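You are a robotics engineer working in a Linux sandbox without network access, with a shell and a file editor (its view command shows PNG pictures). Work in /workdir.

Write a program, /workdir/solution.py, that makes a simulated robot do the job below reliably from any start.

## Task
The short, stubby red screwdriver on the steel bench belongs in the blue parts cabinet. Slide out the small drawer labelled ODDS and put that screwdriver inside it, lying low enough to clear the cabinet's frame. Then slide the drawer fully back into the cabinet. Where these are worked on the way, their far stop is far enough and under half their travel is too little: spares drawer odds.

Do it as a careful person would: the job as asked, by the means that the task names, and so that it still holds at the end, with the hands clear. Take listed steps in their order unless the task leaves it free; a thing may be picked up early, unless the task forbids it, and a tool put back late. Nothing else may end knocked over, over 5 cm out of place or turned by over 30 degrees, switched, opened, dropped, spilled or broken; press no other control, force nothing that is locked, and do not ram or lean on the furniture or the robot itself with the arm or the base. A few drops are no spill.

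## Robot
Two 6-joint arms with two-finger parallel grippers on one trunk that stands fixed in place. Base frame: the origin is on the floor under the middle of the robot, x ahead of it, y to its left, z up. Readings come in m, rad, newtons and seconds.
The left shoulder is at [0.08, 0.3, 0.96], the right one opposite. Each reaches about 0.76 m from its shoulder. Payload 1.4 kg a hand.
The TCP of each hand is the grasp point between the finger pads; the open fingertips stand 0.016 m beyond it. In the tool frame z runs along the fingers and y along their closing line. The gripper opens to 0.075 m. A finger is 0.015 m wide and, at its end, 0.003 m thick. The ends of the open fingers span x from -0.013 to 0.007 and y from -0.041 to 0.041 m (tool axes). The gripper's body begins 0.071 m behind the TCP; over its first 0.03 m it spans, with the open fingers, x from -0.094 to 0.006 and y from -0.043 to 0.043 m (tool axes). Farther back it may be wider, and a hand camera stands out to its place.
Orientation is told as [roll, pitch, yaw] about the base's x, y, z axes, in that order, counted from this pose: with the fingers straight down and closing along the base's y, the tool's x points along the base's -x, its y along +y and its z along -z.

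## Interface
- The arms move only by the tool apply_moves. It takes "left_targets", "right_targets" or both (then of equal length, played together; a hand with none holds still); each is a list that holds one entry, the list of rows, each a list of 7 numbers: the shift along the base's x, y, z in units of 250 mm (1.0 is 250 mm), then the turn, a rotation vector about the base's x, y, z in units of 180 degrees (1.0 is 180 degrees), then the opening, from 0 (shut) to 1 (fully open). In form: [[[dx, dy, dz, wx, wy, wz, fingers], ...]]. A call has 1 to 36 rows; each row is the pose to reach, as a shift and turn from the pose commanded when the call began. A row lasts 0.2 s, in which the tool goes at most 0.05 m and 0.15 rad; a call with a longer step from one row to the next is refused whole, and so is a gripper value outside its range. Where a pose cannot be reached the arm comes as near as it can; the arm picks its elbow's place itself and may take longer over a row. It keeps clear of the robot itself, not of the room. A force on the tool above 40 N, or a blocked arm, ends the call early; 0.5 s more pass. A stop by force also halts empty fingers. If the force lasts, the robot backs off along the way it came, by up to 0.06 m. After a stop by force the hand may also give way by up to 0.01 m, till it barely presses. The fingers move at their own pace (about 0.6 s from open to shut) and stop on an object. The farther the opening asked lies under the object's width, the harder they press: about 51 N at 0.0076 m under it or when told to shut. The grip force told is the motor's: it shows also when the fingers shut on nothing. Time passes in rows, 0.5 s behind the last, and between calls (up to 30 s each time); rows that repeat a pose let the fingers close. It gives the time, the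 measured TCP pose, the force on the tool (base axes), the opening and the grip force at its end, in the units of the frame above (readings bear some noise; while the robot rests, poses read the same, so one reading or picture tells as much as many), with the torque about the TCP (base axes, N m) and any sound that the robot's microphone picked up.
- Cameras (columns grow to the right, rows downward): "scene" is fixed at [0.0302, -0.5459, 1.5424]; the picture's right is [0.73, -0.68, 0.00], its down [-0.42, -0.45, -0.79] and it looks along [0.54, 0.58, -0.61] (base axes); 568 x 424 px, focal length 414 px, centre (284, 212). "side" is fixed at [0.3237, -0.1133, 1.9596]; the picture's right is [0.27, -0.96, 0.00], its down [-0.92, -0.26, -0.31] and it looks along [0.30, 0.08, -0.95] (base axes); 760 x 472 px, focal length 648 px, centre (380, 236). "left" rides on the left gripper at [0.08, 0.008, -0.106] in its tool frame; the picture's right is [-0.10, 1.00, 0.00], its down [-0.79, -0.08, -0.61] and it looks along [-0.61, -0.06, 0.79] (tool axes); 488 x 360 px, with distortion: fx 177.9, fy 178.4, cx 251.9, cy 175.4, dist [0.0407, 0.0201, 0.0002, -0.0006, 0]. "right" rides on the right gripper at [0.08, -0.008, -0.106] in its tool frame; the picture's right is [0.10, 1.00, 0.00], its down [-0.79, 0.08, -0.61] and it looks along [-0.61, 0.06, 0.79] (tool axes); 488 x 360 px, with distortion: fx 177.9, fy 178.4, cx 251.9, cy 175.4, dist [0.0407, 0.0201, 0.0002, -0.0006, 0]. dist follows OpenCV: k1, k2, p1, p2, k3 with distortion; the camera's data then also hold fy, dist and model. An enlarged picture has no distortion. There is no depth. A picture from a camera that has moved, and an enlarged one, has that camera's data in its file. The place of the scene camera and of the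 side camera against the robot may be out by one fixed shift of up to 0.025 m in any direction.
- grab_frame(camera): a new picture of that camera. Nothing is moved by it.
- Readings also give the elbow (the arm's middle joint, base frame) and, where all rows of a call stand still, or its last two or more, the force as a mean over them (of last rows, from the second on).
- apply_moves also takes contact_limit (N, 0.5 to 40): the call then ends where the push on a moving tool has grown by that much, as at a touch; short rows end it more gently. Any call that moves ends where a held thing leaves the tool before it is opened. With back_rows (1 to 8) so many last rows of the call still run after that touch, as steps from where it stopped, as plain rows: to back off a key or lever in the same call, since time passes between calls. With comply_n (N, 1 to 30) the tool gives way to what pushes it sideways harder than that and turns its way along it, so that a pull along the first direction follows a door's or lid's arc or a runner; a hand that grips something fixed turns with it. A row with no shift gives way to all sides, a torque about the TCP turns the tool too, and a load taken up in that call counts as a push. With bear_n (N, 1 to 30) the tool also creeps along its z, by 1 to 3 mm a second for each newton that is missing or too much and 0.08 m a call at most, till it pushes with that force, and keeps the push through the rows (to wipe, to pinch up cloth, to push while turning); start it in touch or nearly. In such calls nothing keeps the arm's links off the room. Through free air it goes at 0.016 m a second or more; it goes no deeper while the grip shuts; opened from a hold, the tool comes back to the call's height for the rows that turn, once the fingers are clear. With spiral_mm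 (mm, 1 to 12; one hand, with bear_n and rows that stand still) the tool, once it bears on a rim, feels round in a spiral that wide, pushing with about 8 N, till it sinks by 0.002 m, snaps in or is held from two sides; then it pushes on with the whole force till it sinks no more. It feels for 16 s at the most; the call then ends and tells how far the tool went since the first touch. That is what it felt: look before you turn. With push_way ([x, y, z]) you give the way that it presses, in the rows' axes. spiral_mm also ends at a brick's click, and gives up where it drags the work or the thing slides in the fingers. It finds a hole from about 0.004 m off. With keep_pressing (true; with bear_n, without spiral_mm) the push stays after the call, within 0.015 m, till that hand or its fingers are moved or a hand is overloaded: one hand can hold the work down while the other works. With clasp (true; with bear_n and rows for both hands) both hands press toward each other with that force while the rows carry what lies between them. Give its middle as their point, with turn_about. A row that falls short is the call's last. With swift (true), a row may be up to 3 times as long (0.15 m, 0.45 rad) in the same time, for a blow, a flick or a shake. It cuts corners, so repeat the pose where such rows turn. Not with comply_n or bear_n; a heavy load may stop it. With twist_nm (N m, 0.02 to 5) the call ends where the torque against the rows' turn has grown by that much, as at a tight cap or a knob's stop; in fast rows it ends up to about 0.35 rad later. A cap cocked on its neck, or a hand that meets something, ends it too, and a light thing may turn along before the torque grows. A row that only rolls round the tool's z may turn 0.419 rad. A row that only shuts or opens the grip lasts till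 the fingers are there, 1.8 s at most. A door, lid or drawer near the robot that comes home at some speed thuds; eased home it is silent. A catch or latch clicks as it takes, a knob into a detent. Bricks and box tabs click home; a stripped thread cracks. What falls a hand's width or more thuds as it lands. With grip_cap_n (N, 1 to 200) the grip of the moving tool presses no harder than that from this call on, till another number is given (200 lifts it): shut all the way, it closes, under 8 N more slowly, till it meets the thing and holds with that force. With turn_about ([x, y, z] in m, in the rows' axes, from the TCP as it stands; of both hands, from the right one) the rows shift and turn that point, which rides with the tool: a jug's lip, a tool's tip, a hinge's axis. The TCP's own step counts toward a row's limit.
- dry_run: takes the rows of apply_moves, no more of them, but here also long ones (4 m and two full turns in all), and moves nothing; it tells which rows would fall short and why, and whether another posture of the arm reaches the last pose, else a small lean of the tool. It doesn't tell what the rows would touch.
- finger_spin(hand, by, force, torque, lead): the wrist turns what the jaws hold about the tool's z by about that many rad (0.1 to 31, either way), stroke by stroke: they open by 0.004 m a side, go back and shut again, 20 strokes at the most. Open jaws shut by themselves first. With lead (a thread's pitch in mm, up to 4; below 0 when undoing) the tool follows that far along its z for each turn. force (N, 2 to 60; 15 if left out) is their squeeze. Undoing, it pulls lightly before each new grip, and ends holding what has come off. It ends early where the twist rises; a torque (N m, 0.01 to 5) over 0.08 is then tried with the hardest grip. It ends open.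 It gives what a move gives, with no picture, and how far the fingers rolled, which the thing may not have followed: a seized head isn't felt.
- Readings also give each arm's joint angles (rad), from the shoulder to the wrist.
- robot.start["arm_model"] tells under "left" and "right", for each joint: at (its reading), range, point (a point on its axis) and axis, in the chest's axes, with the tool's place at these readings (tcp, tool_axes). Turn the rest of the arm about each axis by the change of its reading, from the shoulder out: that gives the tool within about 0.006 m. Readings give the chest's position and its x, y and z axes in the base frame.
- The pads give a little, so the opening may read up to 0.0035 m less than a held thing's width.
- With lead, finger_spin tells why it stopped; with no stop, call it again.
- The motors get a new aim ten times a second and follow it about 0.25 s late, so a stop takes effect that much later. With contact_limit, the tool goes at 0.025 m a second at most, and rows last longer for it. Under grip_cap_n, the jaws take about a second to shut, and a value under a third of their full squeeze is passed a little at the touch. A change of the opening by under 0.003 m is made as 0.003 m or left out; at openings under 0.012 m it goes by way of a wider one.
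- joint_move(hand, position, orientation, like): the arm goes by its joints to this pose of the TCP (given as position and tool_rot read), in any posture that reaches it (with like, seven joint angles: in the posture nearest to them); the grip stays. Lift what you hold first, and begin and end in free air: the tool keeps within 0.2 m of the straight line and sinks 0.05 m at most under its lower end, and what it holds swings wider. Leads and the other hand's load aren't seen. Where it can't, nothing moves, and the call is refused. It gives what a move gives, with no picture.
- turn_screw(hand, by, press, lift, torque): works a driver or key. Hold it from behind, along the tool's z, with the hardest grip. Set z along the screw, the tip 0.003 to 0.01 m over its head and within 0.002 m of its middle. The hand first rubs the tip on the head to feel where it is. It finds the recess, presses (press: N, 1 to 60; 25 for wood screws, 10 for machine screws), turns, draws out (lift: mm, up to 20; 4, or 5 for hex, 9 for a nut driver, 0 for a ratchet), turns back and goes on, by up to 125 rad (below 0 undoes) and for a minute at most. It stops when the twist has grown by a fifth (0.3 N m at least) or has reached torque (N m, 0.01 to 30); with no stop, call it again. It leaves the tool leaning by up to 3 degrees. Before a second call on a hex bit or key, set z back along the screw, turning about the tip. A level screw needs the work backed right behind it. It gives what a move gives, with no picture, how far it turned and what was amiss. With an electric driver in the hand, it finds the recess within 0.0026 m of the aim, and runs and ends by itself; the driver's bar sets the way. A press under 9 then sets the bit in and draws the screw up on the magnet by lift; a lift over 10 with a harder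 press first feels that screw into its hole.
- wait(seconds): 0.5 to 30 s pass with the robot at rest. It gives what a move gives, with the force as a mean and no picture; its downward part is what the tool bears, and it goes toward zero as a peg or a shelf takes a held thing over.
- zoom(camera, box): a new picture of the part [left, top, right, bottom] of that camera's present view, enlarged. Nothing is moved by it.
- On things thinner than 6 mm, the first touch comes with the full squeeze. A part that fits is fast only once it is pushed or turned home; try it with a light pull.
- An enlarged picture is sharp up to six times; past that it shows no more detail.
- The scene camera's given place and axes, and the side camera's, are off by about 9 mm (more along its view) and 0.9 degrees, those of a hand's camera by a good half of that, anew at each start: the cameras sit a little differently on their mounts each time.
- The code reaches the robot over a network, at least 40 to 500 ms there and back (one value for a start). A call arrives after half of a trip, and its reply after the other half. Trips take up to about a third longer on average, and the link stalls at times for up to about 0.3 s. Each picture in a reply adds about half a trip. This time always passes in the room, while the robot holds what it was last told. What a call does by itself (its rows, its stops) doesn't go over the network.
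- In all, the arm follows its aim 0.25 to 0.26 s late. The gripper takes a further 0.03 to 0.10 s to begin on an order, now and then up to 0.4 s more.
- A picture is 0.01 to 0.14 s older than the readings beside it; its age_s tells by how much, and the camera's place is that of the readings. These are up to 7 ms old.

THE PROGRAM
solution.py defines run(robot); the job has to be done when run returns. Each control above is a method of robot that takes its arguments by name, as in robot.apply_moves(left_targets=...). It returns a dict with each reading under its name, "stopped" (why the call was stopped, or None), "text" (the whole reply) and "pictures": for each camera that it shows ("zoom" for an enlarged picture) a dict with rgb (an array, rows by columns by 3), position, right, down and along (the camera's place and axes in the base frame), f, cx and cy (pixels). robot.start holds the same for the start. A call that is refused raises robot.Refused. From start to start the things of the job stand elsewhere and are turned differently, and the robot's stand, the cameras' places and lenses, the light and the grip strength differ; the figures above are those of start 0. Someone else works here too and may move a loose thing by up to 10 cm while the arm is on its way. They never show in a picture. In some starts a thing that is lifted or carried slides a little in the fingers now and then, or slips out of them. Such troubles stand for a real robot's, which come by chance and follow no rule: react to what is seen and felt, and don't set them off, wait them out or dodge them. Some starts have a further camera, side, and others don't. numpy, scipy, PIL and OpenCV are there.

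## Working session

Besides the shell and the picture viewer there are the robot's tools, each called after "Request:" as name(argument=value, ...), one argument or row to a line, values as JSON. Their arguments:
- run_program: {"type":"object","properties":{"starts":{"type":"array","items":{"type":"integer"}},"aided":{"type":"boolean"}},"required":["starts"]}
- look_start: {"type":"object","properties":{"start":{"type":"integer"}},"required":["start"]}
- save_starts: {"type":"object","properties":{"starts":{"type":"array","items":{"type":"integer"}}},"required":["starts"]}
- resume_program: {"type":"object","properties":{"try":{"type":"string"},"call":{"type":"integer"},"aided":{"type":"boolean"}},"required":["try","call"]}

Start 0 reads:
t: 0.0
left_position: [0.3027, 0.3005, 0.8932]
left_tool_rot: [0.009, 0.009, -0.01]
left_force: [0.8, -0.4, -0.2]
left_moment: [0.02, -0.03, 0.0]
left_gripper_width: 0.0751
left_gripper_force: 0.0
left_joint angles: [0.005, 0.124, 0.0, 2.047, 0.979, 1.58, -0.005]
left_elbow: [0.113, 0.2999, 1.2222]
right_position: [0.3058, -0.3025, 0.8844]
right_tool_rot: [-0.007, 0.0, 0.002]
right_force: [-0.2, -0.6, 0.5]
right_moment: [-0.02, -0.01, 0.0]
right_gripper_width: 0.0751
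right_gripper_force: 0.0
right_joint angles: [-0.003, 0.14, 0.0, 2.065, 0.937, 1.578, -0.005]
right_elbow: [0.1172, -0.3, 1.221]
chest position: [0.0001, -0.0001, 0.9601]
chest axes: [[1.0, 0.0, 0.0], [0.0, 1.0, 0.0], [0.0, 0.0, 1.0]]
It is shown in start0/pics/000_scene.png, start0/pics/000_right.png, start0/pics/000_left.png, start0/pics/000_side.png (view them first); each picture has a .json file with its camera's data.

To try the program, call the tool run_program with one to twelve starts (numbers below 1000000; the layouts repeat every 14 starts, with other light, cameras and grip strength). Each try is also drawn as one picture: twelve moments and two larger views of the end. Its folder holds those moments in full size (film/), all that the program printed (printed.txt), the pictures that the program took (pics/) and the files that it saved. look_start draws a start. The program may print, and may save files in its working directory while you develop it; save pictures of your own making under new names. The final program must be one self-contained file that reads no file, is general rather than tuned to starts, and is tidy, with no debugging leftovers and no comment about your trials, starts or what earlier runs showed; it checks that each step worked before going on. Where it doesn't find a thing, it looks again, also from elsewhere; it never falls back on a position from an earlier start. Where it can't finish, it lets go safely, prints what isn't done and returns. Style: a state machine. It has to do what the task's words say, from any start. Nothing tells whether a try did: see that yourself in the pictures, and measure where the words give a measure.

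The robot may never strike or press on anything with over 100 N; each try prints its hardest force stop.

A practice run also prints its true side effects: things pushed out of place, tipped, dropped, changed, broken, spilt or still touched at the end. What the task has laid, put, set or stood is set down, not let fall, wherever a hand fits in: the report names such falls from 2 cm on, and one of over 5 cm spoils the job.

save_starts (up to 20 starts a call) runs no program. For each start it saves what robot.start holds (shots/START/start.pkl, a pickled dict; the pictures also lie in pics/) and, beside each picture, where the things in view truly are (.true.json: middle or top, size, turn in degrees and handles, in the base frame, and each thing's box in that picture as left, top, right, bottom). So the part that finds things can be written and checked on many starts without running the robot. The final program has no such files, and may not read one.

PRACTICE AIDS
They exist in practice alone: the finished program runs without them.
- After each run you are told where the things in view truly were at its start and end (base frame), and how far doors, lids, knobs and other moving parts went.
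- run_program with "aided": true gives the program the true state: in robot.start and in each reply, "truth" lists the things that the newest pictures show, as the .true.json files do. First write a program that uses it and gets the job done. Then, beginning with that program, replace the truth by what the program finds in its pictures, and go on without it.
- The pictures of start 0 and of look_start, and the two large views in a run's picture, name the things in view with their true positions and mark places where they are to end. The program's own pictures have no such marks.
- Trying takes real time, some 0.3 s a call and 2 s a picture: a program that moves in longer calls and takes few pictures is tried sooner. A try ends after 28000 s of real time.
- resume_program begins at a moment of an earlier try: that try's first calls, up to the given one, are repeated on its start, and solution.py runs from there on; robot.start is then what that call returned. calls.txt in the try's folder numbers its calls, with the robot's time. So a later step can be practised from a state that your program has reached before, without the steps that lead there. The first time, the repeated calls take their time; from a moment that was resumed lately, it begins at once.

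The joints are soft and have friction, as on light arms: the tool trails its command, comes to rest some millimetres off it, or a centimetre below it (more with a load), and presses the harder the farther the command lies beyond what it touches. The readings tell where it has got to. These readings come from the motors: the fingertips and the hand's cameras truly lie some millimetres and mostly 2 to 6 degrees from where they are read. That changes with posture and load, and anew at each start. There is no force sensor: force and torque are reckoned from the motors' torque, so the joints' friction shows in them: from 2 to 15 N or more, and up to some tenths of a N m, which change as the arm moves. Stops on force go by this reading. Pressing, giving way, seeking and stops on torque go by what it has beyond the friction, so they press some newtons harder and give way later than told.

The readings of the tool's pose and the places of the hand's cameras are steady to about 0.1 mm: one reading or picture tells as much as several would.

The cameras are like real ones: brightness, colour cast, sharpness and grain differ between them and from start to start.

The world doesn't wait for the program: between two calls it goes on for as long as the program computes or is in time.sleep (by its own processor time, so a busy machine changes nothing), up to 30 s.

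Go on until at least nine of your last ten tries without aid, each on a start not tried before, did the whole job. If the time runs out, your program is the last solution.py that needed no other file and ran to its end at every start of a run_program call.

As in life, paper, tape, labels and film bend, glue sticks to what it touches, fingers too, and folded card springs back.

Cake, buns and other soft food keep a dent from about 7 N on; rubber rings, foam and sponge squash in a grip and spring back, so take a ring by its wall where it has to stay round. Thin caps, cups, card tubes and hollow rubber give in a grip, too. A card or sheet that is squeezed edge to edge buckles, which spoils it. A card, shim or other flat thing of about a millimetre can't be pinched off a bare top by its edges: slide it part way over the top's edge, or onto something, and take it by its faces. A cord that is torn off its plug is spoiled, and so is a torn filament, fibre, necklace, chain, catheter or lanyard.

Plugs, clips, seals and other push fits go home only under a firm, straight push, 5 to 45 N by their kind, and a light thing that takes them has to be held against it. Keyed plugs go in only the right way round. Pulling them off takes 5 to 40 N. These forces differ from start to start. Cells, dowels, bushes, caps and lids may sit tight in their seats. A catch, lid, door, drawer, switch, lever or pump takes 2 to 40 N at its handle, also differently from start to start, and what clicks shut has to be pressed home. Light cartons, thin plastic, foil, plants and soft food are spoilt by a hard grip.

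```bash
cd /workdir; ls -laR . | head -60; cat start0/pics/*.json; nproc; free -g; python3 -V; pip list 2>/dev/null
```

```text
.:
total 16
drwxr-xr-x  4 agent agent 4096 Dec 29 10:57 .
drwxr-xr-x 22 root  root  4096 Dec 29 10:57 ..
drwxr-xr-x  2 agent agent 4096 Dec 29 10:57 pics
drwxr-xr-x  3 agent agent 4096 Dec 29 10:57 start0

./pics:
total 8
drwxr-xr-x 2 agent agent 4096 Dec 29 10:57 .
drwxr-xr-x 4 agent agent 4096 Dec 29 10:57 ..

./start0:
total 12
drwxr-xr-x 3 agent agent 4096 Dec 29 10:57 .
drwxr-xr-x 4 agent agent 4096 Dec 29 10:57 ..
drwxr-xr-x 2 agent agent 4096 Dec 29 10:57 pics

./start0/pics:
total 1264
drwxr-xr-x 2 agent agent   4096 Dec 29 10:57 .
drwxr-xr-x 3 agent agent   4096 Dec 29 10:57 ..
-rw-r--r-- 1 agent agent    276 Jan  1  1970 000_left.json
-rw-r--r-- 1 agent agent 192455 Jan  1  1970 000_left.png
-rw-r--r-- 1 agent agent    277 Jan  1  1970 000_right.json
-rw-r--r-- 1 agent agent 219050 Jan  1  1970 000_right.png
-rw-r--r-- 1 agent agent    199 Jan  1  1970 000_scene.json
-rw-r--r-- 1 agent agent 386357 Jan  1  1970 000_scene.png
-rw-r--r-- 1 agent agent    198 Jan  1  1970 000_side.json
-rw-r--r-- 1 agent agent 463836 Jan  1  1970 000_side.png
{"position": [0.2241, 0.3089, 1.0004], "right": [0.1082, 0.994, 0.0078], "down": [0.7908, -0.0909, 0.6052], "along": [0.6023, -0.0594, -0.7961], "f": 177.9, "cx": 251.9, "cy": 175.4, "fy": 178.4, "dist": [0.0407, 0.0201, 0.0002, -0.0006, 0], "model": "radial", "age_s": 0.128}{"position": [0.2257, -0.3092, 0.9896], "right": [-0.098, 0.9952, -0.0071], "down": [0.7872, 0.0819, 0.6113], "along": [0.6089, 0.0543, -0.7914], "f": 177.9, "cx": 251.9, "cy": 175.4, "fy": 178.4, "dist": [0.0407, 0.0201, 0.0002, -0.0006, 0], "model": "radial", "age_s": 0.132}{"position": [0.0302, -0.5459, 1.5424], "right": [0.7311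, -0.6823, 0.0], "down": [-0.4156, -0.4453, -0.7931], "along": [0.5411, 0.5798, -0.6091], "f": 413.7, "cx": 284.0, "cy": 212.0, "age_s": 0.122}{"position": [0.3237, -0.1133, 1.9596], "right": [0.2701, -0.9628, 0.0], "down": [-0.9159, -0.2569, -0.3083], "along": [0.2968, 0.0833, -0.9513], "f": 648.4, "cx": 380.0, "cy": 236.0, "age_s": 0.11}2
               total        used        free      shared  buff/cache   available
Mem:               3           0           3           0           0           3
Swap:              0           0           0
Python 3.13.15
```

View /workdir/start0/pics/000_scene.png

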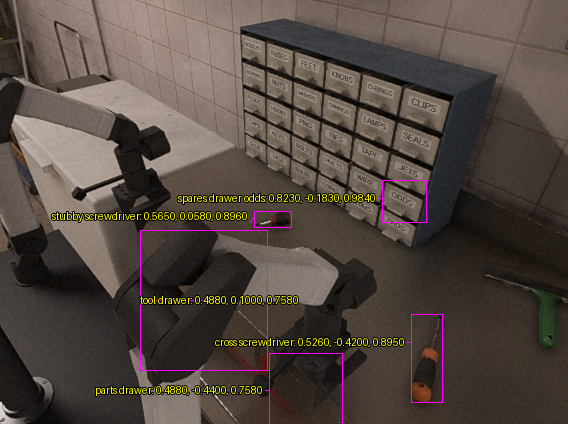

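View /workdir/start0/pics/000_side.png

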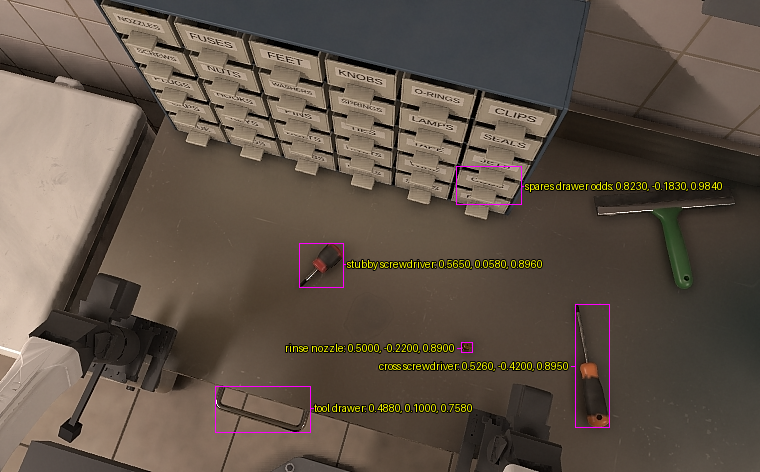

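View /workdir/start0/pics/000_left.png

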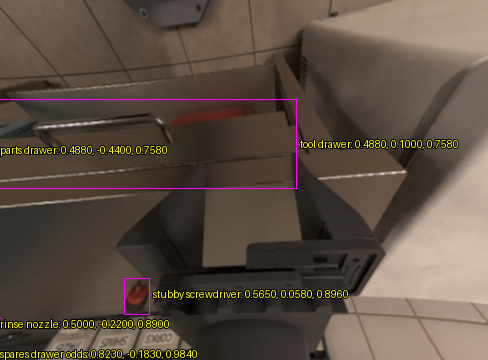

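View /workdir/start0/pics/000_right.png

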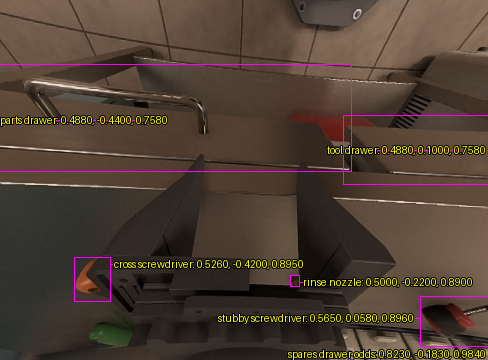

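Request:
save_starts(
  starts=[0,1,2,3,4,5,6,7,8,9,10,11,12,13,14,15,16,17,18,19],
)

```text
shots/0: start.pkl, pics/000_scene.true.json, pics/000_right.true.json, pics/000_left.true.json, pics/000_side.true.json
shots/1: start.pkl, pics/000_scene.true.json, pics/000_right.true.json, pics/000_left.true.json, pics/000_side.true.json
shots/2: start.pkl, pics/000_scene.true.json, pics/000_right.true.json, pics/000_left.true.json, pics/000_side.true.json
shots/3: start.pkl, pics/000_scene.true.json, pics/000_right.true.json, pics/000_left.true.json, pics/000_side.true.json
shots/4: start.pkl, pics/000_scene.true.json, pics/000_right.true.json, pics/000_left.true.json, pics/000_side.true.json
shots/5: start.pkl, pics/000_scene.true.json, pics/000_right.true.json, pics/000_left.true.json, pics/000_side.true.json
shots/6: start.pkl, pics/000_scene.true.json, pics/000_right.true.json, pics/000_left.true.json, pics/000_side.true.json
shots/7: start.pkl, pics/000_scene.true.json, pics/000_right.true.json, pics/000_left.true.json, pics/000_side.true.json
shots/8: start.pkl, pics/000_scene.true.json, pics/000_right.true.json, pics/000_left.true.json, pics/000_side.true.json
shots/9: start.pkl, pics/000_scene.true.json, pics/000_right.true.json, pics/000_left.true.json, pics/000_side.true.json
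shots/10: start.pkl, pics/000_scene.true.json, pics/000_right.true.json, pics/000_left.true.json, pics/000_side.true.json
shots/11: start.pkl, pics/000_scene.true.json, pics/000_right.true.json, pics/000_left.true.json, pics/000_side.true.json
shots/12: start.pkl, pics/000_scene.true.json, pics/000_right.true.json, pics/000_left.true.json, pics/000_side.true.json
shots/13: start.pkl, pics/000_scene.true.json, pics/000_right.true.json, pics/000_left.true.json, pics/000_side.true.json
shots/14: start.pkl, pics/000_scene.true.json, pics/000_right.true.json, pics/000_left.true.json, pics/000_side.true.json
shots/15: start.pkl, pics/000_scene.true.json, pics/000_right.true.json, pics/000_left.true.json, pics/000_side.true.json
shots/16: start.pkl, pics/000_scene.true.json, pics/000_right.true.json, pics/000_left.true.json, pics/000_side.true.json
shots/17: start.pkl, pics/000_scene.true.json, pics/000_right.true.json, pics/000_left.true.json, pics/000_side.true.json
shots/18: start.pkl, pics/000_scene.true.json, pics/000_right.true.json, pics/000_left.true.json, pics/000_side.true.json
shots/19: start.pkl, pics/000_scene.true.json, pics/000_right.true.json, pics/000_left.true.json, pics/000_side.true.json
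```

```bash
cd /workdir; ls -R shots/0; cat shots/0/pics/000_scene.true.json; echo; cat shots/0/pics/000_side.true.json; echo; python3 -c "
import pickle,numpy as np
d=pickle.load(open('shots/0/start.pkl','rb'))
for k,v in d.items():
    if k=='pictures':
        for c,p in v.items(): print(c,{a:(b if a!='rgb' else b.shape) for a,b in p.items()})
    else: print(k,':',v)
"; python3 -c "
import cv2,scipy,PIL,numpy;print(cv2.__version__,scipy.__version__,PIL.__version__,numpy.__version__)"; python3 -c "
import pkgutil;print([m.name for m in pkgutil.iter_modules() if 'site' in str(m.module_finder)])"; fc-list | head; find / -name "*.ttf" -o -name "*.otf" 2>/dev/null | head -20
```

```text
shots/0:
pics
start.pkl

shots/0/pics:
000_left.json
000_left.png
000_left.true.json
000_right.json
000_right.png
000_right.true.json
000_scene.json
000_scene.png
000_scene.true.json
000_side.json
000_side.png
000_side.true.json
{"time_s": 0.0, "things": [{"name": "spares drawer odds", "centre": [0.823, -0.183, 0.984], "handles": [[0.733, -0.183, 0.978]], "moves": "slides", "axis": [-1.0, 0.0, 0.0], "now": 0.0, "shut_open": [0.0, 0.125], "box": [382, 180, 426, 222]}, {"name": "stubby screwdriver", "centre": [0.565, 0.058, 0.896], "size": [0.095, 0.036, 0.033], "yaw": 152.0, "tilt": 0, "foot_top_z": [0.88, 0.913], "handles": [[0.588, 0.046, 0.896]], "box": [254, 211, 291, 227]}, {"name": "rinse nozzle", "centre": [0.5, -0.22, 0.89], "size": [0.016, 0.018, 0.02], "yaw": 132.0, "tilt": 0, "foot_top_z": [0.88, 0.9]}, {"name": "cross screwdriver", "centre": [0.526, -0.42, 0.895], "size": [0.204, 0.034, 0.031], "yaw": 20.0, "tilt": 0, "foot_top_z": [0.88, 0.911], "handles": [[0.473, -0.439, 0.895]], "box": [411, 314, 442, 402]}, {"name": "parts drawer", "centre": [0.488, -0.44, 0.758], "handles":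 [[0.296, -0.44, 0.775]], "moves": "slides", "axis": [-1.0, 0.0, 0.0], "now": 0.0, "shut_open": [0.0, 0.384], "box": [269, 353, 342, 424]}, {"name": "tool drawer", "centre": [0.488, 0.1, 0.758], "handles": [[0.296, 0.1, 0.775]], "moves": "slides", "axis": [-1.0, 0.0, 0.0], "now": 0.0, "shut_open": [0.0, 0.384], "box": [140, 230, 267, 370]}]}
{"time_s": 0.0, "things": [{"name": "spares drawer odds", "centre": [0.823, -0.183, 0.984], "handles": [[0.733, -0.183, 0.978]], "moves": "slides", "axis": [-1.0, 0.0, 0.0], "now": 0.0, "shut_open": [0.0, 0.125], "box": [456, 166, 521, 204]}, {"name": "stubby screwdriver", "centre": [0.565, 0.058, 0.896], "size": [0.095, 0.036, 0.033], "yaw": 152.0, "tilt": 0, "foot_top_z": [0.88, 0.913], "handles": [[0.588, 0.046, 0.896]], "box": [299, 243, 343, 287]}, {"name": "rinse nozzle", "centre": [0.5, -0.22, 0.89], "size": [0.016, 0.018, 0.02], "yaw": 132.0, "tilt": 0, "foot_top_z": [0.88, 0.9], "box": [461, 342, 472, 352]}, {"name": "cross screwdriver", "centre": [0.526, -0.42, 0.895], "size": [0.204, 0.034, 0.031], "yaw": 20.0, "tilt": 0, "foot_top_z": [0.88, 0.911], "handles": [[0.473, -0.439, 0.895]], "box": [575, 304, 609, 427]}, {"name": "parts drawer", "centre": [0.488, -0.44, 0.758], "handles": [[0.296, -0.44, 0.775]], "moves": "slides", "axis": [-1.0, 0.0, 0.0], "now": 0.0, "shut_open": [0.0, 0.384]}, {"name": "tool drawer", "centre": [0.488, 0.1, 0.758], "handles": [[0.296, 0.1, 0.775]], "moves": "slides", "axis": [-1.0, 0.0, 0.0], "now": 0.0, "shut_open": [0.0, 0.384], "box": [215, 386, 310, 432]}]}
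stopped : None
text : t: 0.0
left_position: [0.3027, 0.3005, 0.8932]
left_tool_rot: [0.009, 0.009, -0.01]
left_force: [0.8, -0.4, -0.2]
left_moment: [0.02, -0.03, 0.0]
left_gripper_width: 0.0751
left_gripper_force: 0.0
left_joint angles: [0.005, 0.124, 0.0, 2.047, 0.979, 1.58, -0.005]
left_elbow: [0.113, 0.2999, 1.2222]
right_position: [0.3058, -0.3025, 0.8844]
right_tool_rot: [-0.007, 0.0, 0.002]
right_force: [-0.2, -0.6, 0.5]
right_moment: [-0.02, -0.01, 0.0]
right_gripper_width: 0.0751
right_gripper_force: 0.0
right_joint angles: [-0.003, 0.14, 0.0, 2.065, 0.937, 1.578, -0.005]
right_elbow: [0.1172, -0.3, 1.221]
chest position: [0.0001, -0.0001, 0.9601]
chest axes: [[1.0, 0.0, 0.0], [0.0, 1.0, 0.0], [0.0, 0.0, 1.0]]
t : 0.0
left_position : [0.3027, 0.3005, 0.8932]
left_tool_rot : [0.009, 0.009, -0.01]
left_force : [0.8, -0.4, -0.2]
left_moment : [0.02, -0.03, 0.0]
left_gripper_width : 0.0751
left_gripper_force : 0.0
left_joint angles : [0.005, 0.124, 0.0, 2.047, 0.979, 1.58, -0.005]
left_elbow : [0.113, 0.2999, 1.2222]
right_position : [0.3058, -0.3025, 0.8844]
right_tool_rot : [-0.007, 0.0, 0.002]
right_force : [-0.2, -0.6, 0.5]
right_moment : [-0.02, -0.01, 0.0]
right_gripper_width : 0.0751
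right_gripper_force : 0.0
right_joint angles : [-0.003, 0.14, 0.0, 2.065, 0.937, 1.578, -0.005]
right_elbow : [0.1172, -0.3, 1.221]
chest position : [0.0001, -0.0001, 0.9601]
chest axes : [[1.0, 0.0, 0.0], [0.0, 1.0, 0.0], [0.0, 0.0, 1.0]]
scene {'position': array([ 0.0302, -0.5459,  1.5424]), 'right': array([ 0.7311, -0.6823,  0.    ]), 'down': array([-0.4156, -0.4453, -0.7931]), 'along': array([ 0.5411,  0.5798, -0.6091]), 'f': 413.7, 'cx': 284.0, 'cy': 212.0, 'age_s': 0.122, 'rgb': (424, 568, 3)}
right {'position': array([ 0.2257, -0.3092,  0.9896]), 'right': array([-0.098 ,  0.9952, -0.0071]), 'down': array([0.7872, 0.0819, 0.6113]), 'along': array([ 0.6089,  0.0543, -0.7914]), 'f': 177.9, 'cx': 251.9, 'cy': 175.4, 'fy': 178.4, 'dist': array([ 0.0407,  0.0201,  0.0002, -0.0006,  0.    ]), 'model': 'radial', 'age_s': 0.132, 'rgb': (360, 488, 3)}
left {'position': array([0.2241, 0.3089, 1.0004]), 'right': array([0.1082, 0.994 , 0.0078]), 'down': array([ 0.7908, -0.0909,  0.6052]), 'along': array([ 0.6023, -0.0594, -0.7961]), 'f': 177.9, 'cx': 251.9, 'cy': 175.4, 'fy': 178.4, 'dist': array([ 0.0407,  0.0201,  0.0002, -0.0006,  0.    ]), 'model': 'radial', 'age_s': 0.128, 'rgb': (360, 488, 3)}
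side {'position': array([ 0.3237, -0.1133,  1.9596]), 'right': array([ 0.2701, -0.9628,  0.    ]), 'down': array([-0.9159, -0.2569, -0.3083]), 'along': array([ 0.2968,  0.0833, -0.9513]), 'f': 648.4, 'cx': 380.0, 'cy': 236.0, 'age_s': 0.11, 'rgb': (472, 760, 3)}
arm_model : {'left': {'at': [0.00559, 0.12357, 0.0, 2.04745, 0.97861, 1.58005, -0.00471], 'range': [[-2.58309, 3.01942], [-1.53589, 2.05949], [0.0, 0.0], [0.03491, 3.05433], [-1.53589, 1.53589], [0.03491, 3.10669], [-2.05949, 2.05949]], 'point': [[0.06, 0.3, -0.0409], [0.08, 0.2999, 0.0], [0.08, 0.2999, 0.0], [0.1125, 0.2997, 0.262], [0.3486, 0.2984, 0.1731], [0.3875, 0.2982, 0.0988], [0.3477, 0.2987, 0.0638]], 'axis': [[0.0, 0.0, -1.0], [0.0055, 1.0, 0.0], [0.0, 0.0, 0.0], [0.0055, 1.0, 0.0], [0.0055, 1.0, 0.0], [1.0, -0.0055, -0.008], [0.0079, -0.0092, 0.9999]], 'slides': [False, False, False, False, False, False, False], 'tcp': [0.3027, 0.3004, -0.0668], 'tool_axes': [[-0.9999, 0.0102, 0.008], [0.0103, 0.9999, 0.0092], [-0.0079, 0.0092, -0.9999]]}, 'right': {'at': [-0.00367, 0.14015, 0.0, 2.0649, 0.93672, 1.57778, -0.00489], 'range': [[-2.58309, 3.01942], [-1.53589, 2.05949], [0.0, 0.0], [0.03491, 3.05433], [-1.53589, 1.53589], [0.03491, 3.10669], [-2.05949, 2.05949]], 'point': [[0.06, -0.3, -0.0409], [0.08, -0.3, 0.0], [0.08, -0.3, 0.0], [0.1169, -0.3002, 0.2614], [0.3498, -0.301, 0.1646], [0.3893, -0.3012, 0.0905], [0.3497, -0.3013, 0.0553]], 'axis': [[0.0, 0.0, 1.0], [0.0036, 1.0, 0.0], [0.0, 0.0, 0.0], [0.0036, 1.0, 0.0], [0.0036, 1.0, 0.0], [-1.0, 0.0036, 0.0003], [-0.0003, -0.007, -1.0]], 'slides': [False, False, False, False, False, False, False], 'tcp': [0.3057, -0.3023, -0.0757], 'tool_axes': [[-1.0, -0.0012, 0.0003], [-0.0012, 1.0, -0.007], [-0.0003, -0.007, -1.0]]}}
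4.12.0 1.16.1 12.3.0 2.3.5
['OpenGL', 'PIL', 'absl', 'etils', 'fsspec', 'glfw', 'importlib_resources', 'mujoco', 'numpy', 'scipy', 'typing_extensions', 'zipp']
```

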